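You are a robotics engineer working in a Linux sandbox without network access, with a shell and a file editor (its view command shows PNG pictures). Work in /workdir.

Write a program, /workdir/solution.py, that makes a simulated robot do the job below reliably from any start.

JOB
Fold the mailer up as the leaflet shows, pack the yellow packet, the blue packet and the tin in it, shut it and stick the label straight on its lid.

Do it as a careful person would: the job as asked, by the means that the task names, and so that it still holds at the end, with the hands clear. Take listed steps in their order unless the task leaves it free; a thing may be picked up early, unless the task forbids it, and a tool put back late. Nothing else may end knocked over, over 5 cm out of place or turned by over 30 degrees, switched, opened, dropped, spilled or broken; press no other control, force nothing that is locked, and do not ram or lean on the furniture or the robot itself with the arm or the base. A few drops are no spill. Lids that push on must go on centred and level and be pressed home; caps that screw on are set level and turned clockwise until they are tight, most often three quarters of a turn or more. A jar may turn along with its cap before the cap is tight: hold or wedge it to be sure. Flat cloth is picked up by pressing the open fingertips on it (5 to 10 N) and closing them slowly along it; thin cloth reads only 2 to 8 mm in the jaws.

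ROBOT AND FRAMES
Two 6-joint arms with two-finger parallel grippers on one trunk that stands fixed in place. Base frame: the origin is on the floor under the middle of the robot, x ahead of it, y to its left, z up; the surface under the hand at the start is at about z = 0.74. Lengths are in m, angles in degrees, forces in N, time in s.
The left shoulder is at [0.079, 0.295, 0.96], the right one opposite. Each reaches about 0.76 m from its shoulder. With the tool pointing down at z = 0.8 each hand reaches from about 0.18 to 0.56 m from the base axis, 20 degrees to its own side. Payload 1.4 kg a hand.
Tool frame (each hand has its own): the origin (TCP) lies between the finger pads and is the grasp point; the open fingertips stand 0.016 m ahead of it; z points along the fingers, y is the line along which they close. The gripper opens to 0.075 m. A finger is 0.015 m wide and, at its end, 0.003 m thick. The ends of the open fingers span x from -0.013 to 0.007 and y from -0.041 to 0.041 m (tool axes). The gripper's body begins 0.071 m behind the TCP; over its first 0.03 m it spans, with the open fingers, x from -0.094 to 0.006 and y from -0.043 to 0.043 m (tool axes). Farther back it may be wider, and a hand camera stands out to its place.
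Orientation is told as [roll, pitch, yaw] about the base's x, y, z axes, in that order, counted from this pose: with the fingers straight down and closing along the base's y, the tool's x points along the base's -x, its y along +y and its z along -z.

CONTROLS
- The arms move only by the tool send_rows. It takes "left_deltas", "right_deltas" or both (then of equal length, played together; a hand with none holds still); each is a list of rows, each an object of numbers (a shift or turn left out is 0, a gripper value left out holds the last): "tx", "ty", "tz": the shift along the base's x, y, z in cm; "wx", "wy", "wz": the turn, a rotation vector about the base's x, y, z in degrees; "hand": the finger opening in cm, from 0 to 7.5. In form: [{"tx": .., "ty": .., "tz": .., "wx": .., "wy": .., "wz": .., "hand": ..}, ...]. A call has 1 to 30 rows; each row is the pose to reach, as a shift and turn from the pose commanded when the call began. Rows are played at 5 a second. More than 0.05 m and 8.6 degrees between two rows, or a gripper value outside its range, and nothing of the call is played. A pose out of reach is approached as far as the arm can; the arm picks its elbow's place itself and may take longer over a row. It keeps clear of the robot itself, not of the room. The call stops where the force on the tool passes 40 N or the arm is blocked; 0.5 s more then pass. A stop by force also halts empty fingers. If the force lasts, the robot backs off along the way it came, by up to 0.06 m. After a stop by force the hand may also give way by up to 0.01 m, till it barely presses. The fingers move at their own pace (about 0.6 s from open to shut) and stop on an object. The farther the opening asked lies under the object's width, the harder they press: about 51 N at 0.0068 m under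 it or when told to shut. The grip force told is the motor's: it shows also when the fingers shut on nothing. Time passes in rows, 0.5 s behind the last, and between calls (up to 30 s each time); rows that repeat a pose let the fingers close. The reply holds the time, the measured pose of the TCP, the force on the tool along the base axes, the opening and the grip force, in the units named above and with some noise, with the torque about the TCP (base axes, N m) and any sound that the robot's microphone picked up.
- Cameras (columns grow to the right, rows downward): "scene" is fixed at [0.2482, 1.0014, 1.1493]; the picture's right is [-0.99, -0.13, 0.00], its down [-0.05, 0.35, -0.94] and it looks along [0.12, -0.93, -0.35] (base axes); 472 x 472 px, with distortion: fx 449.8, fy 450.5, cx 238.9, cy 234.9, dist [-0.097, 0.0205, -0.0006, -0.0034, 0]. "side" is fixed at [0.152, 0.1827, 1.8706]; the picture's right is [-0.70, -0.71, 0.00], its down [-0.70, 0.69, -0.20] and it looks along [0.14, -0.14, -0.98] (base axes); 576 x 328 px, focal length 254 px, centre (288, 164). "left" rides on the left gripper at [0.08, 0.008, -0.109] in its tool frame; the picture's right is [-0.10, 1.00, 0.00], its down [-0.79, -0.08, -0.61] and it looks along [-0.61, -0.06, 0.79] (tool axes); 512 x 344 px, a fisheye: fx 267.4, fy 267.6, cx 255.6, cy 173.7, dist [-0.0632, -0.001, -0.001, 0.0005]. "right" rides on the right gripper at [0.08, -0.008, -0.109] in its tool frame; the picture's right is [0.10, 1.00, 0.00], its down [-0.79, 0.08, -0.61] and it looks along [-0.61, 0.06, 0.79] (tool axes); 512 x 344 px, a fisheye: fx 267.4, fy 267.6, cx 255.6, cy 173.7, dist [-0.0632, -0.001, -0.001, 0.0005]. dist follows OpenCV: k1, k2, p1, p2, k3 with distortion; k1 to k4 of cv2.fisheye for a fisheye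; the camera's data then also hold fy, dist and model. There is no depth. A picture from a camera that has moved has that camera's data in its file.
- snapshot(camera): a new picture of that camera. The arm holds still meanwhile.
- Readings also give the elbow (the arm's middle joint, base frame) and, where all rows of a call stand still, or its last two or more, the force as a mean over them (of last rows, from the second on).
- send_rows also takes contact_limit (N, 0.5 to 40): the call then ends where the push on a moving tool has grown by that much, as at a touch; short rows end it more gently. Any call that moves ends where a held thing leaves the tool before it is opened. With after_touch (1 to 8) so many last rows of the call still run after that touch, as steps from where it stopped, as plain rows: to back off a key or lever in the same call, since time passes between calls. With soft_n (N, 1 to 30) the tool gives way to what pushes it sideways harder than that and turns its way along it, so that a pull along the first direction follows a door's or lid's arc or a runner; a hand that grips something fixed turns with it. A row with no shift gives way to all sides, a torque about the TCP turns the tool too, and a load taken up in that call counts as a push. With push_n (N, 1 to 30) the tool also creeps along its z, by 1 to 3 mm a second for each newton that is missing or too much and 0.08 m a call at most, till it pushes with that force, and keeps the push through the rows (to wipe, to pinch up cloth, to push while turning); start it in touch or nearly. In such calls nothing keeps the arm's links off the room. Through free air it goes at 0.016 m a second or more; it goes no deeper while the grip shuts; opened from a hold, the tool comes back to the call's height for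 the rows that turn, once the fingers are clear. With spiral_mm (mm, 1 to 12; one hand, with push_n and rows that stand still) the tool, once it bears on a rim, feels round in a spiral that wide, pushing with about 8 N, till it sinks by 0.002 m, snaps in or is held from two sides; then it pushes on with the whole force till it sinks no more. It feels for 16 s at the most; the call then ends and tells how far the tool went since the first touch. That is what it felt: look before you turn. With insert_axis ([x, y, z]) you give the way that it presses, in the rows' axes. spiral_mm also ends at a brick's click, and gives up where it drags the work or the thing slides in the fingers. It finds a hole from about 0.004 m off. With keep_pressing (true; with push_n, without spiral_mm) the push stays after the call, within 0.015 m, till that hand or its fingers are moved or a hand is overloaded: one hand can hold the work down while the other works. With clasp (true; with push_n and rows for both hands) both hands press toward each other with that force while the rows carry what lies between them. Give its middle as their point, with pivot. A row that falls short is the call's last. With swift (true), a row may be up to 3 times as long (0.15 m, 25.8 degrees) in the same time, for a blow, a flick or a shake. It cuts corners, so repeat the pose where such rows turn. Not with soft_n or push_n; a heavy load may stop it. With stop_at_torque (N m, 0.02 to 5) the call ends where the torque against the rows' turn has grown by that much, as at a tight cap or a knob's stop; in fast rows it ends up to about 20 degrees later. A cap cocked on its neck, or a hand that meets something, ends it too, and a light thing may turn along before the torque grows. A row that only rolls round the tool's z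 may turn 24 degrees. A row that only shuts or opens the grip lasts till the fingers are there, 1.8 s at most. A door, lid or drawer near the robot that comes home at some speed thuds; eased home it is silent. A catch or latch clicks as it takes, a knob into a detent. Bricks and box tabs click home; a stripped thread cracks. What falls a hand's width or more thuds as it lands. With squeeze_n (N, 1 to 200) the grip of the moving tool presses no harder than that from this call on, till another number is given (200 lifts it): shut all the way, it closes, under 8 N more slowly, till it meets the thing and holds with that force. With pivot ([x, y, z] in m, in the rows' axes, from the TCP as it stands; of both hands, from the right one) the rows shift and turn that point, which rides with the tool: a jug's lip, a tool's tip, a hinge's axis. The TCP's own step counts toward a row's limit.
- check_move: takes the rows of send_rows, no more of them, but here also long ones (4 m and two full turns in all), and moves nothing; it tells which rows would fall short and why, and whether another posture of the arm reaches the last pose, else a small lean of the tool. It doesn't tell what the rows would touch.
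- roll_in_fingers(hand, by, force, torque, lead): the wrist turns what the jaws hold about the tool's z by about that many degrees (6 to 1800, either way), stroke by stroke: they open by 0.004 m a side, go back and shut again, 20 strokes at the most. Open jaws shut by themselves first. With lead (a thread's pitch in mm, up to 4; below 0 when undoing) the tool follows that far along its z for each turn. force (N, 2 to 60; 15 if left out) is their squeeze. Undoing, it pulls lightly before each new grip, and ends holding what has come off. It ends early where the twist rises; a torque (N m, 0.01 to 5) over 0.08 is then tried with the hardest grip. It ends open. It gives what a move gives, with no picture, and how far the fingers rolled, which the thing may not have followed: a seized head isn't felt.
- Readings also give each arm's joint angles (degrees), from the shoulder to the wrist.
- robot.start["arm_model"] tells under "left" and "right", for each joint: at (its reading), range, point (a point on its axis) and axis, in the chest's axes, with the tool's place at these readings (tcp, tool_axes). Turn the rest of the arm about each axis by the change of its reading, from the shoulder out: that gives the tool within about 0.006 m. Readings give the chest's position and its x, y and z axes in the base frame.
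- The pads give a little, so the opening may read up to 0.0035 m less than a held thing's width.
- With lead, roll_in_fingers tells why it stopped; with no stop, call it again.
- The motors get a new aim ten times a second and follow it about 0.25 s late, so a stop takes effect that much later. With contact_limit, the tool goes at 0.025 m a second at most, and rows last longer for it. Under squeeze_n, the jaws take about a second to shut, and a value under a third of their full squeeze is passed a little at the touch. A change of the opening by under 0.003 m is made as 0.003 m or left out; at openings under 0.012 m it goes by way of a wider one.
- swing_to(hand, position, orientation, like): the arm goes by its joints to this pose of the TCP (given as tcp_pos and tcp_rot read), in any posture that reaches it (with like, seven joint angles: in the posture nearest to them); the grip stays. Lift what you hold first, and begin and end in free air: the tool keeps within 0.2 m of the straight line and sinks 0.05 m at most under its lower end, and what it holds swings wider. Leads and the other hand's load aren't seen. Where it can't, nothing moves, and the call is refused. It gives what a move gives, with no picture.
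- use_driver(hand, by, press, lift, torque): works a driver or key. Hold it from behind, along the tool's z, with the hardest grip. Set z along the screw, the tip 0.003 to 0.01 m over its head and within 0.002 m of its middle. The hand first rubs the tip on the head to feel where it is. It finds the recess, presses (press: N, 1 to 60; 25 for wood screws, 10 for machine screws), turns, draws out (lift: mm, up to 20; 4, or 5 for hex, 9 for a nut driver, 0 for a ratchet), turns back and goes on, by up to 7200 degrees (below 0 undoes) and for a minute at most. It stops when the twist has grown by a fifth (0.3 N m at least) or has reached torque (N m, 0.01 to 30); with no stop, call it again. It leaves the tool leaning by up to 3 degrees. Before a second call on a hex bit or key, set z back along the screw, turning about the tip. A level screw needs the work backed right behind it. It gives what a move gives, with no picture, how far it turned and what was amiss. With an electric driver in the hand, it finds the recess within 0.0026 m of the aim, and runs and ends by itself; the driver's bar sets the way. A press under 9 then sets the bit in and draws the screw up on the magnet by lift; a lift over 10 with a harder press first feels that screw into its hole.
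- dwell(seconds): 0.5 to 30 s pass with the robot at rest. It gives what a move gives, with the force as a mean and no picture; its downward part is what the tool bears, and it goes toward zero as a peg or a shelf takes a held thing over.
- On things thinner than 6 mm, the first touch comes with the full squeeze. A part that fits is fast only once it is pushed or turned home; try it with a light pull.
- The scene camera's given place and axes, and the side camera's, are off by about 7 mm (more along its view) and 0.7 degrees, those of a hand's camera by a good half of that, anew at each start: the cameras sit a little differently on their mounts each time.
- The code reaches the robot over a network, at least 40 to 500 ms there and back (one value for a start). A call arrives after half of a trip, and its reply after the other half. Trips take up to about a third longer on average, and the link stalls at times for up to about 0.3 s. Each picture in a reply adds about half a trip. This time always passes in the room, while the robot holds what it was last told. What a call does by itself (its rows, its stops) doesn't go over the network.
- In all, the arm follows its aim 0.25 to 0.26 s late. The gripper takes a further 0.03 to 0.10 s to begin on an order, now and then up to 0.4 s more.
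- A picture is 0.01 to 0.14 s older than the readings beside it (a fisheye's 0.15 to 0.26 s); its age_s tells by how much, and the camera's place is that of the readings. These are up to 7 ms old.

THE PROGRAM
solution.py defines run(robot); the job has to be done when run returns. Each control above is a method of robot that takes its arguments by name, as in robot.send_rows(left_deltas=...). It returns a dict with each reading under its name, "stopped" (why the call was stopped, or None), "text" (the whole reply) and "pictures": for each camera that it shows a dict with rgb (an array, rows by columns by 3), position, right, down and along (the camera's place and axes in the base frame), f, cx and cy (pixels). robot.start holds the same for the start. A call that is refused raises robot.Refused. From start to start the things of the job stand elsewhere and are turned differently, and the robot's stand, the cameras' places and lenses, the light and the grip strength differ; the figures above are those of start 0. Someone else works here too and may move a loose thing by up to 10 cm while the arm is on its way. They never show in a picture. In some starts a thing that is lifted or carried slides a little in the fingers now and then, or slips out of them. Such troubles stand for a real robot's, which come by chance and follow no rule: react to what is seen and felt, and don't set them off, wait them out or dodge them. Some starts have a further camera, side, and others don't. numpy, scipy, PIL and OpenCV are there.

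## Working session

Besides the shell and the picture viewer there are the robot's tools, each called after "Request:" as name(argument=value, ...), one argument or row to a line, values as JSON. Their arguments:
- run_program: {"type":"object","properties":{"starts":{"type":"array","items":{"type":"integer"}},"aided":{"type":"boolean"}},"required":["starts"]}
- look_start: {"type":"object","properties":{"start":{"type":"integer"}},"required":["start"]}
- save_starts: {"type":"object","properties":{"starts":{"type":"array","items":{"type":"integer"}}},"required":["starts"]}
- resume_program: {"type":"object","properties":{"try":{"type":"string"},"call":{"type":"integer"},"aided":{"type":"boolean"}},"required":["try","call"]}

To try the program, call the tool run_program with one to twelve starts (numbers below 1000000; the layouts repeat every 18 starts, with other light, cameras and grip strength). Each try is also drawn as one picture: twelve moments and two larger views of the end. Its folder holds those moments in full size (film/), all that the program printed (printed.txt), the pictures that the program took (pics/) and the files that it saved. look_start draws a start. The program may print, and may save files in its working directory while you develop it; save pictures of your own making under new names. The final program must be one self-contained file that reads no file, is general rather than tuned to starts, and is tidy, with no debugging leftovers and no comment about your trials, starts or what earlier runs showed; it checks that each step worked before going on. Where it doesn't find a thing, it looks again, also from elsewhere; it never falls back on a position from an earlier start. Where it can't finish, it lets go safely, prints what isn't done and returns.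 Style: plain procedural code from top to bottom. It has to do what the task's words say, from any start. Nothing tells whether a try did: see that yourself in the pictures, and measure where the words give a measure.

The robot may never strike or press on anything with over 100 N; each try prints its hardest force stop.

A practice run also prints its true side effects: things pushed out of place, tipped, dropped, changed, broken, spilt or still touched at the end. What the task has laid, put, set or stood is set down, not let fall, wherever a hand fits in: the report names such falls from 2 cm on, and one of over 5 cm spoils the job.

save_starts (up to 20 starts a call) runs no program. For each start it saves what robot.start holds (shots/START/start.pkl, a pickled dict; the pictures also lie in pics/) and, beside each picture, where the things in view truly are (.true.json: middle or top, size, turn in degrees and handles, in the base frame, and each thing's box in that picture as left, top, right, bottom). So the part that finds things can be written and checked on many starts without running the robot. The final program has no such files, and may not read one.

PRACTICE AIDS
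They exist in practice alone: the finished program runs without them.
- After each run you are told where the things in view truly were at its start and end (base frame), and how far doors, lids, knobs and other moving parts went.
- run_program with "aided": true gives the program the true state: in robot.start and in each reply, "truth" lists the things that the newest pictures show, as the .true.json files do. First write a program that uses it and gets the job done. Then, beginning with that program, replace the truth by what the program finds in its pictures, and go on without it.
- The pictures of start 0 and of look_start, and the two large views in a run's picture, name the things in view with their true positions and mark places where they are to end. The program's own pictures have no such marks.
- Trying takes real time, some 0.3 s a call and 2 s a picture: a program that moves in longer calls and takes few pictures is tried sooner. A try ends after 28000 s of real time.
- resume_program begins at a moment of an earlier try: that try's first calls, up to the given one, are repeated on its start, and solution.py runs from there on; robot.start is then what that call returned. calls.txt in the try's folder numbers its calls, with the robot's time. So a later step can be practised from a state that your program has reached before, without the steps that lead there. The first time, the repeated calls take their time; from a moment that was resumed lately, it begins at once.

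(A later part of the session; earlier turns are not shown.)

```bash
cd /workdir && cat src/a_base.py src/c_model.py
```

```text
"""Fold a roll-end mailer, pack it, shut it and label it with two arms."""
import cv2
import numpy as np
from scipy.ndimage import map_coordinates
from scipy.optimize import least_squares
from scipy.spatial.transform import Rotation

HANDS = ("left", "right")
SIDE = {"left": -1, "right": 1}
OTHER = {"left": "right", "right": "left"}
TABLE = 0.74
UP = np.array([0.0, 0.0, 1.0])
OPEN = 0.075
S = {}  # everything that the program knows about the robot and the scene


class Failed(Exception):
    """A step could not be done."""


# ---------------------------------------------------------------- geometry

def sind(a):
    return np.sin(np.radians(a))


def cosd(a):
    return np.cos(np.radians(a))


def wrap(a):
    return (a + 180) % 360 - 180


def unit(v):
    v = np.asarray(v, float)
    return v / np.linalg.norm(v)


def cross(a, b):
    return np.array([a[1] * b[2] - a[2] * b[1], a[2] * b[0] - a[0] * b[2], a[0] * b[1] - a[1] * b[0]])


def rot(v):
    return cv2.Rodrigues(np.asarray(v, float))[0]


def rotvec(R):
    return Rotation.from_matrix(R).as_rotvec()


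def turn(axis, degrees):
    return rot(np.asarray(axis, float) * np.radians(degrees))


def pose(R=np.eye(3), p=(0, 0, 0)):
    T = np.eye(4)
    T[:3, :3], T[:3, 3] = R, p
    return T


def inv(T):
    return pose(T[:3, :3].T, -T[:3, :3].T @ T[:3, 3])


def apply(T, P):
    return np.asarray(P, float) @ T[:3, :3].T + T[:3, 3]


def nudge(x):
    return pose(rot(x[:3]), x[3:6])


def shifted(T, d):
    return pose(T[:3, :3], T[:3, 3] + d)


def on_table(x, y, yaw):
    return pose(turn(UP, yaw), (x, y, TABLE))


def flat(T):
    return np.array([T[0, 3], T[1, 3], np.degrees(np.arctan2(T[1, 0], T[0, 0]))])


def axes(z, x):
    """The rotation whose third axis is z and whose first lies nearest to x."""
    z = unit(z)
    x = unit(np.asarray(x, float) - z * (np.asarray(x, float) @ z))
    return np.stack([x, cross(z, x), z], 1)


def lean(heading, tilt, roll=0):
    """A tool that points down, tilted toward the heading; unrolled, its camera is on the underside."""
    return turn(UP, heading) @ turn((0, 1, 0), -tilt) @ np.diag([-1.0, 1, -1]) @ turn(UP, roll)


def tool(point, R, tip=(0, 0, 16)):
    """The pose with rotation R that has a point of the tool at the given point (both in mm)."""
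    return pose(R, (np.asarray(point, float) - R @ tip) / 1000)


def between(A, B, s):
    return pose(rot(rotvec(B[:3, :3] @ A[:3, :3].T) * s) @ A[:3, :3], A[:3, 3] + (B[:3, 3] - A[:3, 3]) * s)


def gap(A, B):
    """Distance (m) and angle (degrees) between two poses."""
    c = (np.trace(B[:3, :3] @ A[:3, :3].T) - 1) / 2
    return np.linalg.norm(B[:3, 3] - A[:3, 3]), np.degrees(np.arccos(np.clip(c, -1, 1)))


# ---------------------------------------------------------------- arm kinematics

LIMITS = np.radians([[-148, 173], [-88, 118], [2, 175], [-88, 88], [2, 178], [-118, 118]])
UPPER, FORE, WRIST, BEND = 0.264, 0.2522, 0.074, np.radians(-13.76)
TCP = np.array([0.044, 0, 0.1663])


def shoulder(hand):
    return np.array([0.06, -0.3 * SIDE[hand], 0.96])


def chain(hand, q):
    """Shoulder, elbow, wrist and hand joint, the axis of the last but one joint, and the tool's pose."""
    sg = SIDE[hand]
    out = np.array([np.cos(q[0]), sg * np.sin(q[0]), 0])
    lean = np.array([q[1], q[1] + q[2] + BEND, q[1] + q[2] + q[3], q[1] + q[2] + q[3] - np.pi / 2])
    d = np.outer(np.sin(lean), out) + np.outer(np.cos(lean), UP)
    points = shoulder(hand) + np.cumsum([0.02 * out, UPPER * d[0], FORE * d[1], WRIST * d[2]], 0)
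    R = rot(-sg * d[3] * (q[4] - np.pi / 2)) @ np.stack([-d[3], cross(UP, out), d[2]], 1) @ rot(UP * sg * q[5])
    return points, d[3], pose(R, points[3] + R @ TCP)


def fk(hand, q):
    return chain(hand, q)[2]


def jacobian(hand, q, point):
    """Rows: how each joint moves a point that rides with the tool (first three) and turns the tool."""
    points, swing, T = chain(hand, q)
    sg = SIDE[hand]
    level = np.array([-sg * np.sin(q[0]), np.cos(q[0]), 0])
    spins = np.array([sg * UP, level, level, level, -sg * swing, sg * T[:3, 2]])
    return np.c_[np.cross(spins, point - np.vstack([shoulder(hand), points, points[3]])), spins]


def ik(hand, T):
    """Joint angles for a tool pose, and the degrees left to the nearest limit."""
    sg, R = SIDE[hand], T[:3, :3]
    w = T[:3, 3] - R @ TCP - shoulder(hand)
    heading = np.arctan2(w[1], w[0])
    out = np.array([np.cos(heading), np.sin(heading), 0])
    left = cross(UP, out)
    lean = np.arctan2(R[:, 2] @ out, R[2, 2]) % (2 * np.pi)
    u = np.sin(lean) * out + np.cos(lean) * UP
    a = np.sin(lean) * UP - np.cos(lean) * out
    swing = np.arctan2(R[:, 2] @ left, R[:, 2] @ u)
    roll = np.arctan2(R[:, 0] @ (np.cos(swing) * left - np.sin(swing) * u), -R[:, 0] @ a)
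    w = w - WRIST * u - 0.02 * out
    c = (w @ w - UPPER ** 2 - FORE ** 2) / (2 * UPPER * FORE)
    knee = np.arccos(np.clip(c, -1, 1))
    first = np.arctan2(w @ out, w[2]) - np.arctan2(FORE * np.sin(knee), UPPER + FORE * np.cos(knee))
    q = np.array([sg * heading, first, knee - BEND, lean - first - knee + BEND, np.pi / 2 - sg * swing, sg * roll])
    stretch = knee - 0.3 if c < 1 else 0.7 - c
    return q, np.degrees(min((q - LIMITS[:, 0]).min(), (LIMITS[:, 1] - q).min(), stretch))


# ---------------------------------------------------------------- moving

STIFFNESS = np.array([80.0, 80, 80, 10, 10, 10])  # N m per radian
LAG = np.radians([0.2, 0.33, 0.25, 0.25, 0.28, 0.18])  # by which friction keeps each joint behind its aim


def read_pose(hand):
    reply = S["reply"]
    R = Rotation.from_euler("xyz", reply[hand + "_tcp_rot"], degrees=True).as_matrix()
    return pose(R @ np.diag([-1.0, 1, -1]), reply[hand + "_tcp_pos"])


def true_pose(hand, T=None):
    """The tool's pose with the calibrated joint offsets taken into account."""
    return fk(hand, ik(hand, read_pose(hand) if T is None else T)[0] + S["offset"][hand])


def spare(hand, T):
    q, margin = ik(hand, T)
    q = q - S["offset"][hand]
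    return min(margin + 3, np.degrees(min((q - LIMITS[:, 0]).min(), (LIMITS[:, 1] - q).min())))


def force(hand):
    return np.array(S["reply"].get(hand + "_mean force", S["reply"][hand + "_ft_force"]))


def width(hand):
    return S["reply"][hand + "_grip_width"]


def start_up(robot):
    S.clear()
    S.update(robot=robot, reply=robot.start, white={})
    S["offset"] = {h: np.zeros(6) for h in HANDS}
    S["mount"] = {h: np.zeros(6) for h in HANDS}
    S["slack"] = {h: np.zeros(6) for h in HANDS}
    S["push"] = {h: np.zeros(3) for h in HANDS}
    S["tip"] = {h: np.array([0, 0, 0.016]) for h in HANDS}
    S["sent"] = {h: read_pose(h) for h in HANDS}
    S["aim"] = dict(S["sent"])
    for name, picture in robot.start["pictures"].items():
        S["white"][name] = white_point(picture["rgb"])


def send(commands, grips, options):
    """Play commanded poses as rows. False if the robot stopped or fell short."""
    calls = {}
    for hand, poses in commands.items():
        base, rows = S["sent"][hand], []
        for T in poses:
            values = [*((T[:3, 3] - base[:3, 3]) * 100), *np.degrees(rotvec(T[:3, :3] @ base[:3, :3].T))]
            rows.append(dict(zip(("tx", "ty", "tz", "wx", "wy", "wz"), map(float, values))))
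            if hand in grips:
                rows[-1]["hand"] = float(np.clip(grips[hand] * 100, 0, 7.5))
        calls[hand + "_deltas"] = rows
    reply = S["reply"] = S["robot"].send_rows(**calls, **options)
    done = True
    for hand in HANDS:
        if hand in commands:
            S["sent"][hand] = commands[hand][-1]
        if reply["stopped"] or any(key.startswith(hand + " hand out of reach") for key in reply):
            print("#DBG stop", hand, reply["stopped"], [v for k, v in reply.items() if "out of reach" in k])
            S["sent"][hand], S["aim"][hand], S["push"][hand], done = read_pose(hand), true_pose(hand), np.zeros(3), False
    return done


def command(hand, T, push):
    """The pose to ask for so that the tool comes to T and presses there with the force `push`."""
    q = ik(hand, T)[0]
    bend = jacobian(hand, q, apply(T, S["tip"][hand]))[:, :3] @ push / STIFFNESS
    return fk(hand, q - S["offset"][hand] + LAG * S["slack"][hand] + bend)


def move(paths, grips=None, step=0.035, twist=7.0, rest=2, **options):
    """Lead the hands side by side through their waypoints: true tool poses, or (pose, force to press with)."""
    rows = {hand: [(S["aim"][hand], S["push"][hand])] for hand in paths}
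    for i in range(max(map(len, paths.values()))):
        legs, count = {}, 1
        for hand, path in paths.items():
            end = path[min(i, len(path) - 1)]
            legs[hand] = (*rows[hand][-1], *(end if isinstance(end, tuple) else (end, np.zeros(3))))
            A, f, B, g = legs[hand]
            d, a = gap(A, B)
            far, round_ = gap(command(hand, A, f), command(hand, B, g))
            count = max(count, int(np.ceil(max(d / step, a / twist, far / 0.04, round_ / 7.2, np.linalg.norm(g - f) / 3) - 1e-3)))
        for hand, (A, f, B, g) in legs.items():
            rows[hand] += [(between(A, B, s), f + (g - f) * s) for s in np.arange(1, count + 1) / count]
    commands = {}
    for hand, poses in rows.items():
        before, commands[hand] = ik(hand, poses[0][0])[0], []
        for T, push in poses[1:]:
            q = ik(hand, T)[0]
            if spare(hand, T) < 0:
                print("#DBG limit", hand, np.round(np.degrees(q)))
            S["slack"][hand] = np.clip(S["slack"][hand] + (q - before) / (0.5 * LAG), -1, 1)
            commands[hand].append(command(hand, T, push))
            before = q
        commands[hand] += commands[hand][-1:] * rest
        S["aim"][hand], S["push"][hand] = poses[-1]
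    for i in range(0, len(commands[hand]), 30):
        if not send({h: c[i:i + 30] for h, c in commands.items()}, grips or {}, options):
            return False
    return True


def go(hand, path, grip=None, **options):
    path = path if isinstance(path, list) else [path]
    return move({hand: path}, None if grip is None else {hand: grip}, **options)


def joint_path(hand, A, B):
    """Poses on the way from A to B when all joints turn evenly."""
    a, b = ik(hand, A)[0], ik(hand, B)[0]
    count = int(np.degrees(abs(b - a).max()) / 5) + 1
    return [fk(hand, a + (b - a) * (i + 1) / count) for i in range(count)]


# ---------------------------------------------------------------- cameras

def nominal_mount(hand):
    sg = SIDE[hand]
    return pose(axes((-0.609, 0.0597 * sg, 0.791), (0.0975 * sg, 0.9952, 0)), (0.08, -0.008 * sg, -0.1093))


def white_point(rgb):
    pixels = rgb[::3, ::3].reshape(-1, 3).astype(float) + 1
    tint = pixels / pixels.mean(1, keepdims=True)
    grey = (np.ptp(tint, axis=1) < 0.25) & (pixels.mean(1) > 70)
    return np.median(tint[grey], 0) if grey.sum() > 100 else np.ones(3)


def view_of(name, picture):
    """A picture with its colours balanced and its camera's best known pose."""
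    view = dict(picture, name=name)
    view["pose"] = pose(axes(picture["along"], picture["right"]), picture["position"])
    if name in HANDS:
        view["joints"] = ik(name, view["pose"] @ inv(nominal_mount(name)))[0]
        view["pose"] = camera_pose(name, view["joints"], S["offset"][name], S["mount"][name])
    colour = cv2.GaussianBlur(picture["rgb"].astype(np.float32), (0, 0), 0.7) / S["white"][name].astype(np.float32)
    view["light"] = colour.mean(2)
    view["tint"] = colour / (view["light"][..., None] + 6)
    red, green, blue = view["tint"].transpose(2, 0, 1)
    view["pink"] = red - green - 2.5 * np.maximum(green - blue - 0.08, 0)
    return view


def camera_pose(hand, q, offset, mount):
    return fk(hand, q + offset) @ nominal_mount(hand) @ nudge(mount)


def look(name):
    return view_of(name, S["robot"].snapshot(camera=name)["pictures"][name])


def project(view, P, T=None):
    """Pixels of base-frame points; T stands in for the camera's pose."""
    T = view["pose"] if T is None else T
    x, y, z = np.moveaxis((np.asarray(P) - T[:3, 3]) @ T[:3, :3], -1, 0)
    if view.get("model") == "fisheye":
        r = np.hypot(x, y) + 1e-12
        t = np.minimum(np.arctan2(r, z), 1.7)
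        scale = t * np.polyval([*view["dist"][::-1], 1], t * t) / r
        u, v = x * scale, y * scale
    else:
        u, v = np.clip(x / np.maximum(z, 1e-6), -1.5, 1.5), np.clip(y / np.maximum(z, 1e-6), -1.5, 1.5)
        if "dist" in view:
            k1, k2, p1, p2, k3 = view["dist"]
            r2 = u * u + v * v
            scale = np.polyval([k3, k2, k1, 1], r2)
            u, v = u * scale + 2 * p1 * u * v + p2 * (r2 + 2 * u * u), v * scale + p1 * (r2 + 2 * v * v) + 2 * p2 * u * v
    return np.stack([view["f"] * u + view["cx"], view.get("fy", view["f"]) * v + view["cy"]], -1)


def sample(image, pixels, outside=0.0):
    return map_coordinates(image, [pixels[..., 1], pixels[..., 0]], order=1, cval=outside)


# ---------------------------------------------------------------- the mailer's panels

def both_ways(half):
    return half + [(-x, y) for x, y in half[::-1]]


def mailer_panels():
    """name: (parent, hinge's distance from the middle, way out from the hinge, outline), in mm on the flat blank."""
    panels = {
        "base": (None, 0, (0, 0), both_ways([(90.7, -54), (90.7, 54)])),
        "front": ("base", 54, (0, -1), both_ways([(10, -126), (87.3, -126), (87.3, -54)])),
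        "back": ("base", 54, (0, 1), both_ways([(87.3, 54), (87.3, 127)])),
        "lid": ("back", 127, (0, 1), both_ways([(79.3, 127), (79.3, 231.6)])),
        "tuck": ("lid", 231.6, (0, 1), both_ways([(75, 231.6), (75, 278), (72, 287), (65, 294.5), (55, 297.5)]))}
    ear = [(87.3, 56), (137.5, 56), (137.5, 108), (113, 123), (87.3, 124)]
    sided = {
        "front ear": ("front", 87.3, [(x, -y) for x, y in ear[::-1]]),
        "back ear": ("back", 87.3, ear),
        "wing": ("lid", 79.3, [(79.3, 128), (95, 133), (110, 141), (125, 153), (138, 166), (143.5, 175), (143.5, 202), (79.3, 224)]),
        "outer": ("base", 90.7, [(90.7, -55.5), (164, -55.5), (164, 55.5), (90.7, 55.5)]),
        "top": ("outer", 164, [(164, -52), (170.5, -51), (170.5, 51), (164, 52)]),
        "inner": ("top", 170.5, [(170.5, -51), (241.5, -48), (241.5, -37), (244, -36), (244, -19), (241.5, -18), (241.5, 18),
                                 (244, 19), (244, 36), (241.5, 37), (241.5, 48), (170.5, 51)])}
    for hand, sg in SIDE.items():
        for name, (parent, hinge, outline) in sided.items():
            parent = parent if parent in panels else f"{hand} {parent}"
            panels[f"{hand} {name}"] = (parent, hinge, (sg, 0), [(sg * x, y) for x, y in outline[::sg]])
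    return panels


PANELS = mailer_panels()


def folded(angles):
    """For each panel, the pose that takes it from the flat blank to where these hinge angles put it."""
    frames = {None: np.eye(4)}
    for name, (parent, hinge, out, _) in PANELS.items():
        R = turn((out[1], -out[0], 0), angles.get(name, 0))
        point = np.array([out[0] * hinge / 1000, out[1] * hinge / 1000, CARD / 2])
        frames[name] = frames[parent] @ pose(R, point - R @ point)
    return frames
```

```bash
cd /workdir && cat src/d_fold.py src/dbg.py exp.py tools/build.py tools/dry.py
```

```text
# ---------------------------------------------------------------- fingertip work in the mailer's frame (mm)

TIP = np.array([0, 0, 16.0])


def at(point, R, tip=TIP):
    return S["box"] @ tool(point, R, tip)


def pushing(x, y, z):
    return S["box"][:3, :3] @ np.array([x, y, z], float)


def use_tip(hand, tip=TIP):
    S["tip"][hand] = np.array(tip) / 1000


def tip_place(hand):
    return apply(inv(S["box"]) @ true_pose(hand), S["tip"][hand]) * 1000


def travel(hand, T, grip=None, **options):
    return go(hand, joint_path(hand, S["aim"][hand], T), grip, **options)


def press(hand, x, y, R, load, z=4.0):
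    """Set the shut fingertips down from above and press with the given force."""
    use_tip(hand)
    go(hand, at((x, y, z + 7), R), 0, step=0.02, rest=0)
    return go(hand, [at((x, y, z), R), (at((x, y, z), R), pushing(*load))], step=0.003)


def let_up(hand, height=20):
    T = S["aim"][hand]
    return go(hand, [T, shifted(T, UP * height / 1000)], step=0.02, rest=0)


def scoop(hand, x, y, heading, sg):
    """Get the rear finger under a flat edge: lift it by friction, then swing one corner of the fingertip under it."""
    corner = np.array([-7, -20 * sg, 16.0])
    ahead = np.array([cosd(heading), sind(heading), 0])
    edge = np.array([x, y, 0.0])
    use_tip(hand, corner)

    def place(forward, z, tilt, swing, push=0, down=0):
        R = lean(heading, tilt, 90 * sg) @ turn((0, 1, 0), -swing)
        return at(edge + ahead * forward + UP * z, R, corner), pushing(*(ahead * push - UP * down))

    travel(hand, place(-6, 50, 20, -1)[0], 0.04, rest=0)
    go(hand, place(-6, 9, 20, -1), step=0.02, rest=0)
    go(hand, [place(-6, 0, 20, -1), place(-6, 0, 20, -1, down=1.5)], step=0.003)
    edge[2] = tip_place(hand)[2]
    sh(hand, "landed")  #DBG
    go(hand, place(0, 0, 20, -1, push=3, down=1.5), step=0.003)
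    edge += ahead * ((tip_place(hand) - edge) @ ahead)
    sh(hand, "pushed")  #DBG
    go(hand, [place(0, 0, 20, -1, 3.5, 1.5), place(0, 0, 20, -1, 3.5), place(0, 6, 20, -1, 3.5), place(0, 13, 22, 20, 3.5)], step=0.006)
    sh(hand, "lifted")  #DBG
    go(hand, [place(3, 13, 40, 20, 2.5), place(16, 14, 50, 20, 1)], step=0.006)
    sh(hand, "swung")  #DBG
    go(hand, [place(24, 16, 52, 0)], step=0.006)
    sh(hand, "under")  #DBG


def arc(hinge, out, radius, angles, R, tip=TIP, push=0.0):
    """Waypoints that take a fingertip round a level hinge, pressing the way it goes."""
    hinge, out = np.array(hinge, float), np.array([*out, 0.0])
    return [(at(hinge + radius * (out * cosd(a) + UP * sind(a)), R, tip), pushing(*(push * (UP * cosd(a) - out * sind(a)))))
            for a in angles]


def draw_back(hand, distance):
    """Along the tool's own axis."""
    T = S["aim"][hand]
    return go(hand, [T, shifted(T, -T[:3, 2] * distance / 1000)], rest=0)


def fold_front():
    x, hinge, out = -28, (-28, -54, 1.4), (0, -1)
    hold = lean(-70, 35, -90)
    travel("left", at((x, 150, 60), hold), 0, rest=0)
    press("left", x, 150, hold, (0, -1, -9))
    scoop("right", x, -126, 90, 1)
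    R, pad = lean(90, 52, 90), (0, -20, 16)
    use_tip("right", pad)
    let_up("left", 30)
    go("left", at((x, 8, 35), hold), rest=0)
    go("right", arc(hinge, out, 50, [18], R, pad, 2), step=0.01)
    press("left", x, 8, hold, (0, -1, -11))
    sh("right", "held")  #DBG
    go("right", arc(hinge, out, 50, range(30, 91, 15), R, pad, 3), step=0.01)
    sh("right", "up")  #DBG
    go("right", arc(hinge, out, 50, [70, 50, 35], R, pad), step=0.02, rest=0)
    draw_back("right", 45)
    let_up("left", 12)
    press("left", x, 42, hold, (0, -1, -10))
    use_tip("right")
    go("right", [at((x, -135, 18), R), at((x, -110, 15), R)], 0, step=0.015, rest=0)
    R = lean(90, 45, 90)
    go("right", arc(hinge, out, 50, [30, 50], R) + arc(hinge, out, 50, range(70, 151, 16), R, push=2.5), step=0.012)
    sh("right", "over")  #DBG
    go("right", arc(hinge, out, 54, [125, 100, 75, 50], R), step=0.025, rest=0)
    draw_back("right", 40)
    let_up("left", 90)
    sh("right", "done")  #DBG


def fold_back():
    x, hinge, out = 0, (0, 54, 1.4), (0, 1)
    hold = lean(50, 25, 70)
    go("right", shifted(S["aim"]["right"], UP * 0.06), rest=0)
    travel("left", at((x, 304, 90), lean(-90, 20, -90)), 0.04, rest=0)
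    travel("right", at((x, 5, 90), hold), 0, rest=0)
    press("right", x, 5, hold, (0, 1, -9))
    scoop("left", x, 297.5, -90, -1)
    R, pad = lean(-80, 50, -90), (0, 20, 16)
    use_tip("left", pad)
    go("left", arc(hinge, out, 220, range(12, 93, 10), R, pad, 0.7), step=0.025)
    sh("left", "up")  #DBG
    go("left", arc(hinge, out, 220, [75, 60, 45, 35], R, pad), rest=0)
    draw_back("left", 50)
    let_up("right", 90)
    fence = lean(85, 50, 90)
    go("right", [at((x, -90, 90), lean(70, 35, 80)), at((x, -85, 30), fence), at((x, -68, 9), fence)], step=0.025, rest=0)
    go("right", [at((x, -63, 5), fence), (at((x, -59, 5), fence), pushing(0, 0, -1))], step=0.003)
    use_tip("left")
    go("left", at((x, 300, 90), R), 0, rest=0)
    go("left", at((x, 110, 28), R), step=0.025, rest=0)
    sh("left", "behind")  #DBG
    R = lean(-80, 45, -90)
    for angles, push in (([45, 60], 0), ([75, 90], 1.5), ([105, 120], 2.5), ([135, 148], 2.5)):
        path = arc(hinge, out, 55, angles, R, push=push)
        move({"left": path, "right": [(S["aim"]["right"], pushing(0, 0, -1) - F * [1, 1, 0] * 0.6) for _, F in path]}, step=0.012)
        sh("left", "over")  #DBG
    move({"left": arc(hinge, out, 60, [125, 100, 75, 50], R), "right": [S["aim"]["right"]]}, step=0.025, rest=0)
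    draw_back("left", 60)
    draw_back("right", 40)
    sh("left", "done")  #DBG


import pickle
np.set_printoptions(precision=4, suppress=True, linewidth=200)
def angles(t=None):
    t=t or S['reply'].get('truth') or []
    m=[x for x in t if x['name']=='mailer']
    return ' '.join(f"{''.join(w[0] for w in x['name'].split()[1:]) if x['name']!='mailer lid' else 'lid'}={x['now']:.0f}" for x in t if abs(x.get('now',0))>0.5)+(f" | {m[0]['centre']} {m[0]['yaw']} t{m[0]['tilt']}" if m else '')
def sh(h,tag=''):
    pt=S['tip'][h]*1000
    f=lambda T:apply(inv(S['box'])@T,np.array(pt)/1000)*1000
    print(tag,h[0],'t=%.0f'%S['reply']['clock'],np.round(f(true_pose(h)),1),'err',np.round(f(true_pose(h))-f(S['aim'][h]),1),'F',np.round(force(h)@S['box'][:3,:3],1),'w%.1f'%(width(h)*1000),angles())
def dump():
    print('STATE',repr({k:{h:np.round(S[k][h],6).tolist() for h in HANDS} for k in ('offset','mount','slack','sent','aim')}|{'box':np.round(S['box'],6).tolist()}))
import base64, zlib
class Counter:
    def __init__(s,r,n=0): s.r=r; s.n=n; s.start=r.start; s.Refused=r.Refused
    def __getattr__(s,k):
        f=getattr(s.r,k)
        def g(**kw):
            s.n+=1; o=f(**kw)
            if 'truth' in o: S['truth']=o['truth']
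            return o
        return g
def checkpoint(name):
    st={k:v for k,v in S.items() if k not in ('robot',)}; st['calls']=S['robot'].n
    st['reply']={k:v for k,v in S['reply'].items() if k!='pictures'}
    pickle.dump(st,open(f'ck_{name}.pkl','wb')); print('CK',name,S['robot'].n)
def restore(robot):
    S.clear(); S.update(pickle.loads(zlib.decompress(base64.b64decode(CKPT)))); S['robot']=Counter(robot,S['calls'])
    S.setdefault('push',{h:np.zeros(3) for h in HANDS}); S.setdefault('tip',{h:np.array([0,0,.016]) for h in HANDS})

def FB(*f): return S['box'][:3,:3]@np.array(f,float)
def tip(h): return apply(inv(S['box'])@true_pose(h),S['tip'][h])*1000
def tbox():
    m=[x for x in S['truth'] if x['name']=='mailer']
    return on_table(*m[0]['centre'][:2],m[0]['yaw']) if m else None
def sync():
    if 'tcorr' not in S: S['tcorr']=S['box']@inv(tbox())
    if tbox() is not None: S['box']=S['tcorr']@tbox()
def ang(n): return [x['now'] for x in S['truth'] if x['name']=='mailer '+n]
def fest(h):
    """force at the tip from the joints' deflection, box frame"""
    q=ik(h,read_pose(h))[0]; qc=ik(h,S['sent'][h])[0]; J=jacobian(h,q,apply(read_pose(h),S['tip'][h]))[:,:3]
    w=1/(LAG*STIFFNESS); return np.linalg.lstsq(J*w[:,None],(qc-q)*STIFFNESS*w,rcond=None)[0]@S['box'][:3,:3]
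def both(paths,grips=None,**o): return move({h:joint_path(h,S['aim'][h],T) for h,T in paths.items()},grips,**o)
def A(): return angles().split('|')[0]
def cen(n):
    r=[x['centre'] for x in S['truth'] if x['name']=='mailer '+n]
    return np.array(r[0]) if r else np.full(3,np.nan)
def trial(hand,x,y,heading,sg,flap,N,psi,phi):
    corner = np.array([-7, -20 * sg, 16.0]); ahead = np.array([cosd(heading), sind(heading), 0]); edge = np.array([x, y, 0.0]); use_tip(hand, corner)
    def place(forward, z, yaw, tilt, swing, push=0, down=0):
        R = lean(heading+sg*yaw, tilt, 90 * sg) @ turn((0, 1, 0), -swing)
        return at(edge + ahead * forward + UP * z, R, corner), pushing(*(ahead * push - UP * down))
    o=(psi,phi,-psi*phi/45); out=[]
    def note(t):
        e=tip_place(hand)-edge; a=lambda n:(ang(n)+[np.nan])[0]
        h=253*sind(a('lid'))+180*sind(a('back wall'))+72*sind(a('front wall'))
        out.append('%s %.1f(%.1f,%.1f,%.1f)'%(t,e[2]-h,e@ahead,e@cross(UP,ahead),e[2]))
    travel(hand, place(-6, 30, *o)[0], 0.04, rest=0)
    go(hand, place(-6, 9, *o), step=0.02, rest=0)
    go(hand, [place(-6, 0, *o), place(-6, 0, *o, down=1.5)], step=0.003)
    edge[2] = tip_place(hand)[2]
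    go(hand, place(0, 0, *o, push=2.5, down=1.5), step=0.003)
    edge += ahead * ((tip_place(hand) - edge) @ ahead); note('p')
    go(hand, [place(0, 0, *o, N, 1.5), place(0, 0, *o, N)], step=0.006); note('N')
    go(hand, [place(0, 12, *o, N)], step=0.006); note('up')
    S['reply']=S['robot'].dwell(seconds=3); note('dw')
    for sig in (5,15,25,35): go(hand, [place(0, 12, psi, phi, sig, N)]); note('s%d'%sig)
    print((N,psi,phi),np.round(edge,1),*out)
    go(hand,[place(-10,15,psi,phi,0),place(-10,30,psi,phi,0)],rest=0); sync()
def run(robot):
    restore(robot); robot=S['robot']
    x=-28; hold = lean(-70, 35, -90)
    travel("left", at((x, 150, 60), hold), 0, rest=0)
    press("left", x, 150, hold, (0, -1, -11))
    for v in [(3.5,18,13),(3.5,20,8),(3.5,20,25),(3.5,8,15),(2,18,13),(5,18,13)]: trial('right',x,-126,90,1,'front wall',*v)
#!/usr/bin/env python3
"""build.py [ckpt.pkl] : src/[a-z]_*.py + dbg + exp.py -> solution.py"""
import sys,glob,base64,zlib,pickle
s=''.join(open(f).read() for f in sorted(glob.glob('/workdir/src/?_*.py')))+open('/workdir/src/dbg.py').read()
if len(sys.argv)>1:
    b=open(sys.argv[1],'rb').read(); s+=f'\nCKPT={base64.b64encode(zlib.compress(b))!r}\n'; print('resume at call',pickle.loads(b)['calls'])
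s+='\n'+open('/workdir/exp.py').read()
open('/workdir/solution.py','w').write(s); compile(s,'solution.py','exec')
#!/usr/bin/env python3
"""dry.py : run solution.py (with embedded checkpoint) on a fake ideal robot; reports joint limits only"""
import sys,io,contextlib,os
os.chdir('/workdir/tmp')
g={}; exec(open('/workdir/solution.py').read(),g); S=g['S']; np=g['np']
class Fake:
    start={}; Refused=Exception
    def reply(s):
        r=dict(S['reply']); r['stopped']=None; r.setdefault('clock',0); [r.setdefault(h+k,v) for h in g['HANDS'] for k,v in (('_ft_force',[0,0,0]),('_grip_width',0))]; S.setdefault('truth',[]); r={k:v for k,v in r.items() if 'out of reach' not in k}
        for h in g['HANDS']:
            q=g['ik'](h,S['aim'][h])[0]-S['offset'][h]; T=g['fk'](h,q)
            r[h+'_tcp_pos']=T[:3,3]; r[h+'_tcp_rot']=g['Rotation'].from_matrix(T[:3,:3]@np.diag([-1.,1,-1])).as_euler('xyz',degrees=True)
        return r
    def send_rows(s,**k):
        for h in g['HANDS']:
            if h+'_deltas' in k and 'hand' in k[h+'_deltas'][-1]: W[h]=k[h+'_deltas'][-1]['hand']*10
            low[h]=min(low[h],g['spare'](h,S['aim'][h]))
        return s.reply()
    def dwell(s,**k): return s.reply()
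W={h:1000*0.04 for h in g['HANDS']}
low={h:99 for h in g['HANDS']}
g['look']=lambda n:None; g['checkpoint']=lambda n:None
o=io.StringIO()
try:
    with contextlib.redirect_stdout(o): g['run'](Fake())
finally:
    L=o.getvalue().splitlines(); lim=[l for l in L if 'limit' in l]
    if len(sys.argv)>1: print('\n'.join(l for l in L if 'limit' not in l))
    print('limits:',len(lim),lim[:2],lim[-1:],{h:round(v) for h,v in low.items()})
```

```bash
cd /workdir && cat src/b_blank.py tools/design.py
```

```text
# ---------------------------------------------------------------- the flat blank

CARD = 0.0027
HALF_OUTLINE = [
    (10, -126), (87.3, -126), (87.3, -124), (113, -123), (137.5, -108), (137.5, -55.5), (164, -55.5), (164, -52),
    (170.5, -51), (241.5, -48), (241.5, -37), (244, -36), (244, -19), (241.5, -18), (241.5, 18), (244, 19), (244, 36),
    (241.5, 37), (241.5, 48), (170.5, 51), (164, 52), (164, 55.5), (137.5, 55.5), (137.5, 108), (113, 123), (87.3, 124),
    (82, 128), (95, 133), (110, 141), (125, 153), (138, 166), (143.5, 175), (143.5, 202), (80, 224), (79.3, 231),
    (75, 232), (75, 278), (72, 287), (65, 294.5), (55, 297.5)]
OUTLINE = np.array(HALF_OUTLINE + [(-x, y) for x, y in HALF_OUTLINE[::-1]]) / 1000
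CELL = 0.005
GRID = np.stack(np.meshgrid(np.arange(-0.15, 1.05, CELL), np.arange(-0.75, 0.8, CELL), [TABLE], indexing="ij"), -1)[:, :, 0]


def along_edges(polygon, spacing):
    """Points along an anticlockwise polygon, with the direction of the edge at each."""
    points, directions = [], []
    for a, b in zip(polygon, np.roll(polygon, -1, 0)):
        count = int(np.linalg.norm(b - a) / spacing)
        points += [a + (b - a) * (i + 0.5) / count for i in range(count)]
        directions += [unit(b - a)] * count
    return np.array(points), np.array(directions)


def pink_evidence(view):
    """The table from above: +1 where it shows pink, -1 where it shows something else, 0 where it is hidden."""
    pixels = project(view, GRID)
    seen = sample(view["light"], pixels) > 0.5 * np.percentile(view["light"], 70)
    return (np.clip((sample(view["pink"], pixels) - 0.17) * 12, -1, 1) * seen).astype(np.float32)


def search_blank(views):
    """The blank's rough pose, and the share of it that the pictures show pink."""
    evidence = np.clip(sum(map(pink_evidence, views)), -1, 1)
    half, best = 66, (-np.inf, None)
    for yaw in range(0, 360, 4):
        shape = np.zeros((2 * half + 1,) * 2, np.float32)
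        corners = OUTLINE @ turn(UP, yaw)[:2, :2].T / CELL + half
        cv2.fillPoly(shape, [np.round(corners[:, ::-1] * 16).astype(np.int32)], 1, shift=4)
        rim = cv2.dilate(shape, np.ones((9, 9))) - shape
        scores = cv2.matchTemplate(evidence, shape - 0.7 * rim, cv2.TM_CCORR)
        i, j = np.unravel_index(scores.argmax(), scores.shape)
        if scores[i, j] > best[0]:
            share = (shape * (evidence[i:i + 2 * half + 1, j:j + 2 * half + 1] > 0)).sum() / shape.sum()
            best = (scores[i, j], on_table(*GRID[i + half, j + half, :2], yaw), share)
    return best[1:]


def pink_edges(view, pixels, normals, reach):
    """How far along each normal the picture turns from pink to plain, and whether it does."""
    steps = np.arange(-reach - 3, reach + 3.1, 0.5)
    probe = pixels[:, None] + normals[:, None] * steps[:, None]
    pink, light = sample(view["pink"], probe, np.nan), sample(view["light"], probe)
    drop = np.nan_to_num(pink[:, 4:-8] - pink[:, 8:-4])
    drop *= (light[:, 12:] > 0.7 * light[:, :-12]) & (pink[:, :-12] > 0.2) & (pink[:, 12:] < 0.17) & (light[:, :-12] > 35)
    rows, j = np.arange(len(drop)), np.clip(drop.argmax(1), 1, drop.shape[1] - 2)
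    before, peak, after = drop[rows, j - 1], drop[rows, j], drop[rows, j + 1]
    fine = np.clip(0.5 * (before - after) / np.minimum(before - 2 * peak + after, -1e-6), -1, 1)
    return steps[6:-6][j] + 0.5 * fine, peak > 0.08


def image_normals(view, points, tangents, outward, T=None):
    pixels = project(view, points, T)
    t = project(view, points + tangents * 1e-3, T) - pixels
    normals = t[:, ::-1] * [1, -1] / (np.linalg.norm(t, axis=1, keepdims=True) + 1e-9)
    flip = ((project(view, points + outward * 1e-3, T) - pixels) * normals).sum(1) < 0
    normals[flip] *= -1
    return pixels, normals


def fit_blank(view, blank):
    """The camera's pose in the blank's frame from the outline, with its weight matrix; None if it does not fit."""
    points, tangents = along_edges(OUTLINE, 0.004)
    keep = (abs(points[:, 0]) > 0.011) | (points[:, 1] > 0)
    points = np.c_[points, np.full(len(points), CARD / 2)][keep]
    tangents = np.c_[tangents, np.zeros(len(tangents))][keep]
    T = inv(blank) @ view["pose"]
    for reach in (24, 16, 10, 6, 4, 3):
        pixels, normals = image_normals(view, points, tangents, np.cross(tangents, UP), T)
        offsets, good = pink_edges(view, pixels, normals, reach)
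        if good.sum() < 100:
            return None
        target = (pixels + normals * offsets[:, None])[good]

        def misfit(x):
            errors = ((project(view, points[good], T @ nudge(x)) - target) * normals[good]).sum(1)
            return np.r_[errors, x[3:] * 50]

        fit = least_squares(misfit, np.zeros(6), loss="soft_l1", f_scale=reach / 6, x_scale=0.01, max_nfev=8)
        T = T @ nudge(fit.x)
    if np.median(abs(fit.fun)) > 0.55:
        return None
    spread = np.linalg.inv(fit.jac.T @ fit.jac) * 1.0 ** 2 + np.diag([0.002] * 3 + [0.0006] * 3) ** 2
    return T, np.linalg.cholesky(np.linalg.inv(spread)).T


# ---------------------------------------------------------------- calibration of the arms on the blank

def solve_calibration(shots, blanks):
    """Joint offsets, camera mounts and the blank's poses that explain all shots; returns the last shot's misfit."""
    prior = np.tile(np.r_[np.radians([1.5, 1.5, 1.5, 3, 2, 3]), np.radians([0.4] * 3), [0.004] * 3], 2)

    def misfit(x):
        errors = [x[:24] / prior]
        for hand, q, T, weight, index in shots:
            arm = x[12 * HANDS.index(hand):][:12]
            D = inv(on_table(*x[24 + 3 * index:][:3]) @ T) @ camera_pose(hand, q, arm[:6], arm[6:])
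            errors.append(weight @ np.r_[cv2.Rodrigues(D[:3, :3])[0].ravel(), D[:3, 3]])
        return np.concatenate(errors)

    start = np.concatenate([np.r_[S["offset"][h], S["mount"][h]] for h in HANDS] + [flat(b) for b in blanks])
    scale = np.r_[prior, [0.01, 0.01, 1] * len(blanks)]
    fit = least_squares(misfit, start, x_scale=scale, max_nfev=8)
    return fit.x, np.linalg.norm(fit.fun[-6:])


def keep_calibration(x, blanks):
    for i, hand in enumerate(HANDS):
        S["aim"][hand] = fk(hand, ik(hand, S["aim"][hand])[0] - S["offset"][hand] + x[12 * i:12 * i + 6])
        S["offset"][hand], S["mount"][hand] = x[12 * i:12 * i + 6], x[12 * i + 6:12 * i + 12]
    blanks[:] = [on_table(*b) for b in x[24:].reshape(-1, 3)]
    S["box"] = blanks[-1]


def parked(hand):
    return pose(axes((0.25, 0, -1), (-1, 0, 0)), (0.3, -0.42 * SIDE[hand], 0.98))


def calibration_poses(hand, count):
    """Varied, reachable poses in free air from which the hand's camera sees the blank."""
    rng = np.random.default_rng(1)
    middle = apply(S["box"], (0, 0.05, 0))
    out = unit((middle - shoulder(hand)) * [1, 1, 0])
    found = []
    for _ in range(1500):
        z = turn(UP, rng.uniform(-100, 100)) @ out * np.tan(np.radians(rng.uniform(0, 50))) - UP
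        R = axes(z, turn(UP, rng.uniform(-105, 105)) @ -out)
        sight = R @ unit((-0.4, 0, 0.9))
        if sight[2] > -0.6:
            continue
        camera = middle + sight * rng.uniform(0.22, 0.3) / sight[2] + np.r_[rng.uniform(-0.04, 0.04, 2), 0]
        T = pose(R, camera - R @ (0.08, 0, -0.109))
        q, margin = ik(hand, T)
        lowest = apply(T, [(0, 0.04, 0.016), (0, -0.04, 0.016), (-0.094, 0, -0.06), (0.1, 0, -0.11)])
        if margin > 12 and lowest[:, 2].min() > TABLE + 0.11 and 0.22 < lowest[:, 0].min() and lowest[:, 0].max() < 0.57:
            if (lowest[:, 1] * SIDE[hand]).max() < 0.2:
                found.append((q, T))
    if len(found) < count:
        raise Failed("no place to look at the blank from")
    joints = np.array([q for q, _ in found]) * [2, 1.5, 1, 1, 1, 0.7]
    chosen = [int(np.linalg.norm(joints - joints.mean(0), axis=1).argmin())]
    while len(chosen) < count:
        chosen.append(int(np.linalg.norm(joints[:, None] - joints[chosen], axis=2).min(1).argmax()))
    order = chosen[:1]
    while len(order) < count:
        order.append(min(set(chosen) - set(order), key=lambda i: abs(joints[i] - joints[order[-1]]).max()))
    return [found[i][1] for i in order]


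def glide(hand, T, grip=None):
    """Through free air, by the joints, never lower than the lower end."""
    floor = min(S["aim"][hand][2, 3], T[2, 3])
    path = [shifted(P, UP * max(0, floor - P[2, 3])) for P in joint_path(hand, S["aim"][hand], T)]
    return go(hand, path, grip, rest=4)


def calibrate():
    """Find the blank, and learn from pictures of it how far each arm's readings are off."""
    move({h: joint_path(h, S["aim"][h], parked(h)) for h in HANDS}, {h: OPEN for h in HANDS})
    S["box"], share = search_blank([look("scene"), look("left"), look("right")])
    if share < 0.4:
        S["box"] = on_table(0.42, 0, -90)
    shots, blanks = [], []
    for hand in HANDS:
        for T in calibration_poses(hand, 8):
            glide(hand, T)
            view = look(hand)
            guess = S["box"]
            fit = fit_blank(view, guess) if any(s[0] == hand for s in shots) else None
            if fit is None:
                guess = search_blank([view])[0]
                fit = fit_blank(view, guess)
            if fit is None:
                print("#DBG no fit")
                continue
            blanks += [] if blanks else [guess]
            x, misfit = solve_calibration(shots + [(hand, view["joints"], *fit, len(blanks) - 1)], blanks)
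            if misfit > 7:  # the blank has been moved
                blanks.append(on_table(*flat(view["pose"] @ inv(fit[0]))))
                x, misfit = solve_calibration(shots + [(hand, view["joints"], *fit, len(blanks) - 1)], blanks)
            shots.append((hand, view["joints"], *fit, len(blanks) - 1))
            keep_calibration(x, blanks)
            print("#DBG cal", hand, round(misfit, 1), len(blanks), np.round(np.degrees(S["offset"][hand]), 1), np.round(flat(S["box"]), 4))
        glide(hand, parked(hand))
        if sum(s[0] == hand for s in shots) < 5:
            raise Failed("the blank was not seen well enough")
"""offline clearance model. from design import *"""
import glob,sys,numpy as np
exec(''.join(open(f).read() for f in sorted(glob.glob('/workdir/src/?_*.py'))))
from scipy.spatial import ConvexHull
np.set_printoptions(precision=1,suppress=True,linewidth=200)
S.update(offset={h:np.zeros(6) for h in HANDS})
LEV=[(16,-7,2),(0,-20,5),(-15,-33,9),(-35,-50,17),(-55,-90,22),(-62,-90,22)]  # z, xmin, thickness
def _hull(V):
    V=np.array(V,float); H=ConvexHull(V); E=np.unique(np.round(H.equations,6),axis=0)
    pts=[]
    for tri in H.simplices:
        a,b,c=V[tri]; n=int(max(np.linalg.norm(b-a),np.linalg.norm(c-a),np.linalg.norm(c-b))/14)+1
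        pts+=[a+(b-a)*i/n+(c-a)*j/n for i in range(n+1) for j in range(n+1-i)]
    pts=np.array(pts); _,i=np.unique(np.round(pts/9),axis=0,return_index=True)
    return V,E,np.r_[V,pts[i]]
def _box(x,y,z): return [(a,b,c) for a in x for b in y for c in z]
FING={s:[_hull([(x,s*y,z) for z,x0,t in pr for x in (x0,6) for y in (0,t)]) for pr in (LEV[0:3],LEV[2:4],LEV[3:6])] for s in (1,-1)}
BODY=[_hull(_box((-94,6),(-43,43),(-62,-90))),_hull([(-44+30*np.cos(a),30*np.sin(a),z) for a in np.arange(8)*np.pi/4 for z in (-88,-190)]),
      _hull(_box((-20,70),(-14,14),(-110,-126))),_hull(_box((66,100),(-24,24),(-100,-132)))]
def parts(w): return [(V,E,P,np.array([0,s*w/2,0])) for s in (1,-1) for V,E,P in FING[s]]+[(V,E,P,np.zeros(3)) for V,E,P in BODY]
def sdf(T,w,P,skip=0):
    """mm distance of base points P (m) from gripper at T, opening w mm; skip=1 leaves out the last 31 mm of the fingers, 2 the last 51"""
    Q=(P-T[:3,3])@T[:3,:3]*1000; d=np.full(len(Q),999.)
    for i,(V,E,_,o) in enumerate(parts(w)):
        if i<6 and i%3<skip: continue
        d=np.minimum(d,((Q-o)@E[:,:3].T+E[:,3]).max(1))
    return d
_pc={}
def gpoints(T,w,verts=False):
    k=(round(w),verts)
    if k not in _pc: _pc[k]=np.vstack([(V if verts else P)+o for V,E,P,o in parts(w)])/1000
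    return apply(T,_pc[k])
def links(h,T):
    p=chain(h,ik(h,T)[0])[0]; return [(p[0],p[1],.042),(p[1],p[2],.038),(p[2],p[3],.038)]
def capd(L,P):
    d=np.full(len(P),999.)
    for a,b,r in L:
        t=np.clip((P-a)@(b-a)/((b-a)@(b-a)),0,1); d=np.minimum(d,(np.linalg.norm(P-a-t[:,None]*(b-a),axis=1)-r)*1000)
    return d
def _samples(poly):
    poly=np.array(poly,np.float32); P=[*poly]+[a+(b-a)*s for a,b in zip(poly,np.roll(poly,-1,0)) for s in np.arange(0,1,5/np.linalg.norm(b-a))]
    lo,hi=poly.min(0),poly.max(0)
    P+=[(x,y) for x in np.arange(lo[0]+6,hi[0],12) for y in np.arange(lo[1]+6,hi[1],12) if cv2.pointPolygonTest(poly,(float(x),float(y)),False)>0]
    return np.c_[np.array(P)/1000,np.full(len(P),CARD/2)]
SAMP={n:_samples(p[3]) for n,p in PANELS.items()}
def check(box,angles,hands,touch={},extra=None):
    """hands: {h:(T,w mm)}; touch: {h:{panel: skip level}} -> dict of clearances (mm) and joint margins (deg)"""
    F=folded(angles); out={}
    PP={n:apply(box@F[n],SAMP[n]) for n in PANELS}; allp=np.vstack(list(PP.values())); idx=np.cumsum([0]+[len(v) for v in PP.values()])
    L={h:links(h,T) for h,(T,w) in hands.items()}
    for h,(T,w) in hands.items():
        d=np.minimum(sdf(T,w,allp),capd(L[h][1:],allp))-1.35; best=(999,'')
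        for i,n in enumerate(PP):
            m=d[idx[i]:idx[i+1]].min(); k=touch.get(h,{}).get(n,0)
            if k: m=99 if k>2 else sdf(T,w,PP[n],k).min()-1.35+(4 if k==1 else 0)
            if m<best[0]: best=(m,n)
        out[h[0]+' card']=best
        V=gpoints(T,w,True); far=((V-T[:3,3])@T[:3,2])<-0.03
        out[h[0]+' table']=(min((V[far,2].min()-TABLE)*1000,min((min(a[2],b[2])-r-TABLE)*1000 for a,b,r in L[h][1:])),'')
        P=np.vstack([V]+[[b] for a,b,r in L[h][1:]]); r=np.r_[np.zeros(len(V)),.04,.04]
        e=np.c_[P[:,0]-.145,abs(P[:,1])-.45,abs(P[:,2]-.865)-.03]; out[h[0]+' plate']=((np.linalg.norm(np.maximum(e,0),axis=1)+np.minimum(e.max(1),0)-r).min()*1000,'')
        q,m=ik(h,T); out[h[0]+' joint']=(m,'q%d'%(np.minimum(q-LIMITS[:,0],LIMITS[:,1]-q).argmin()+1) if q[2]+BEND-.3>np.radians(m)+1e-6 else 'far')
        if extra is not None: out[h[0]+' extra']=(min(sdf(T,w,extra).min(),capd(L[h][1:],extra).min()),'')
    if len(hands)==2:
        (a,(Ta,wa)),(b,(Tb,wb))=hands.items(); Pa,Pb=gpoints(Ta,wa),gpoints(Tb,wb)
        C=np.vstack([np.linspace(p,q,8) for p,q,r in L[b]])
        out['hands']=(min(sdf(Ta,wa,Pb).min(),capd(L[a],Pb).min(),capd(L[b],Pa).min(),capd(L[a],C).min()-40),'')
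    return out
WANT={'card':10,'table':12,'plate':35,'joint':14,'hands':35,'extra':20}
def worst(states):
    W={}
    for i,s in enumerate(states):
        for k,(v,n) in check(*s).items():
            if k not in W or v<W[k][0]: W[k]=(v,n,i)
    return W
def cost(states,want=WANT):
    c=0
    for s in states:
        for k,(v,n) in check(*s).items():
            w=want[k.split()[-1]]; c+=max(0,1-v/w)**2+0.01*np.exp(-np.clip(v/w,0,9))
    return c
def report(states): print('  '.join(f'{k}={v:.0f}{"("+n+")" if n else ""}@{i}' for k,(v,n,i) in worst(states).items() if v<60))
def optimise(f,x0,sig,iters=30,pop=24,seed=0,extra=lambda x:0,want=WANT):
    rng=np.random.default_rng(seed); m=np.array(x0,float); C=np.diag(np.array(sig,float)**2); best=(cost(f(m),want)+extra(m),m)
    for _ in range(iters):
        X=rng.multivariate_normal(m,C,pop); c=np.array([cost(f(x),want)+extra(x) for x in X]); o=c.argsort()[:pop//4]
        if c[o[0]]<best[0]: best=(c[o[0]],X[o[0]])
        D=X[o]-m; C=.75*C+.25*D.T@D/len(D); m=X[o].mean(0)
    print('cost %.2f'%best[0],np.round(best[1]).astype(int).tolist()); report(f(best[1])); return best[1]
def draw(states,name='/workdir/tmp/a.png',eye=(1,0.0,0.75),size=330,k=520,cols=4):
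    ims=[]; R=axes(-np.array(eye,float),cross(-np.array(eye,float),UP)*1.0)
    for box,angles,hands,*_ in states:
        F=folded(angles); c=box[:3,3]+[0,0,.08]; polys=[]
        for n,p in PANELS.items(): polys.append((apply(box@F[n],np.c_[np.array(p[3])/1000,np.zeros(len(p[3]))]),(190,160,250),0))
        for h,(T,w) in hands.items():
            for V,E,P,o in parts(w): polys.append((apply(T,(V+o)/1000),(200,120,60) if h=='left' else (60,170,60),1))
            for a,b,r in links(h,T)[1:]: polys.append((np.vstack([p+r*np.array([np.cos(t)*R[:,0]+np.sin(t)*R[:,1] for t in np.arange(8)*np.pi/4]) for p in (a,b)]),(210,210,210),1))
        im=np.full((size,size,3),255,np.uint8)
        for P,col,hull in sorted(polys,key=lambda p:-(p[0].mean(0)@R[:,2])+(0 if p[0][:,2].max()>TABLE+.005 else -9)):
            px=(((P-c)@R)[:,:2]*k+size/2).astype(np.int32); px=cv2.convexHull(px) if hull else px
            cv2.fillPoly(im,[px],col); cv2.polylines(im,[px],True,(0,0,0))
        ims.append(im)
    ims+=[ims[0]*0]*(-len(ims)%cols); cv2.imwrite(name,np.vstack([np.hstack(ims[i:i+cols]) for i in range(0,len(ims),cols)]))
LAB={0:(0.346,-0.384,-119),2:(0.405,-0.336,-126),5:(0.266,-0.317,-97),9:(0.372,-0.199,-118),10:(0.268,-0.288,-102),11:(.467,-.322,-115),13:(0.399,-0.279,-112),15:(.566,-.298,-123),16:(0.425,-0.234,-127),17:(.532,-.321,-107)}
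def feeder(s):
    T=on_table(*LAB[s]); return apply(T,np.array([(x,y,.077) for x in np.linspace(-.06,.06,7) for y in np.linspace(-.021,.097,7)]+[(x,-.045,.077) for x in (-.03,0,.03)]+[(-.06,y,z) for y in np.linspace(-.021,.097,7) for z in (.01,.04)]))
FEED=np.vstack([feeder(s) for s in (9,10,13,15,16)])
def spatula(heading,psi,phi,sigma,sgn):
    fwd=np.array([cosd(heading),sind(heading),0]); R=axes(-UP,sgn*cross(fwd,-UP))
    return turn(UP,sgn*psi)@R@turn((1,0,0),-sgn*phi)@turn((0,1,0),-sigma)
def grasp(angles,panel,x,y,heading,roll): return folded(angles)[panel]@tool((x,y,1.35),lean(heading,90,roll),(0,0,0))
```

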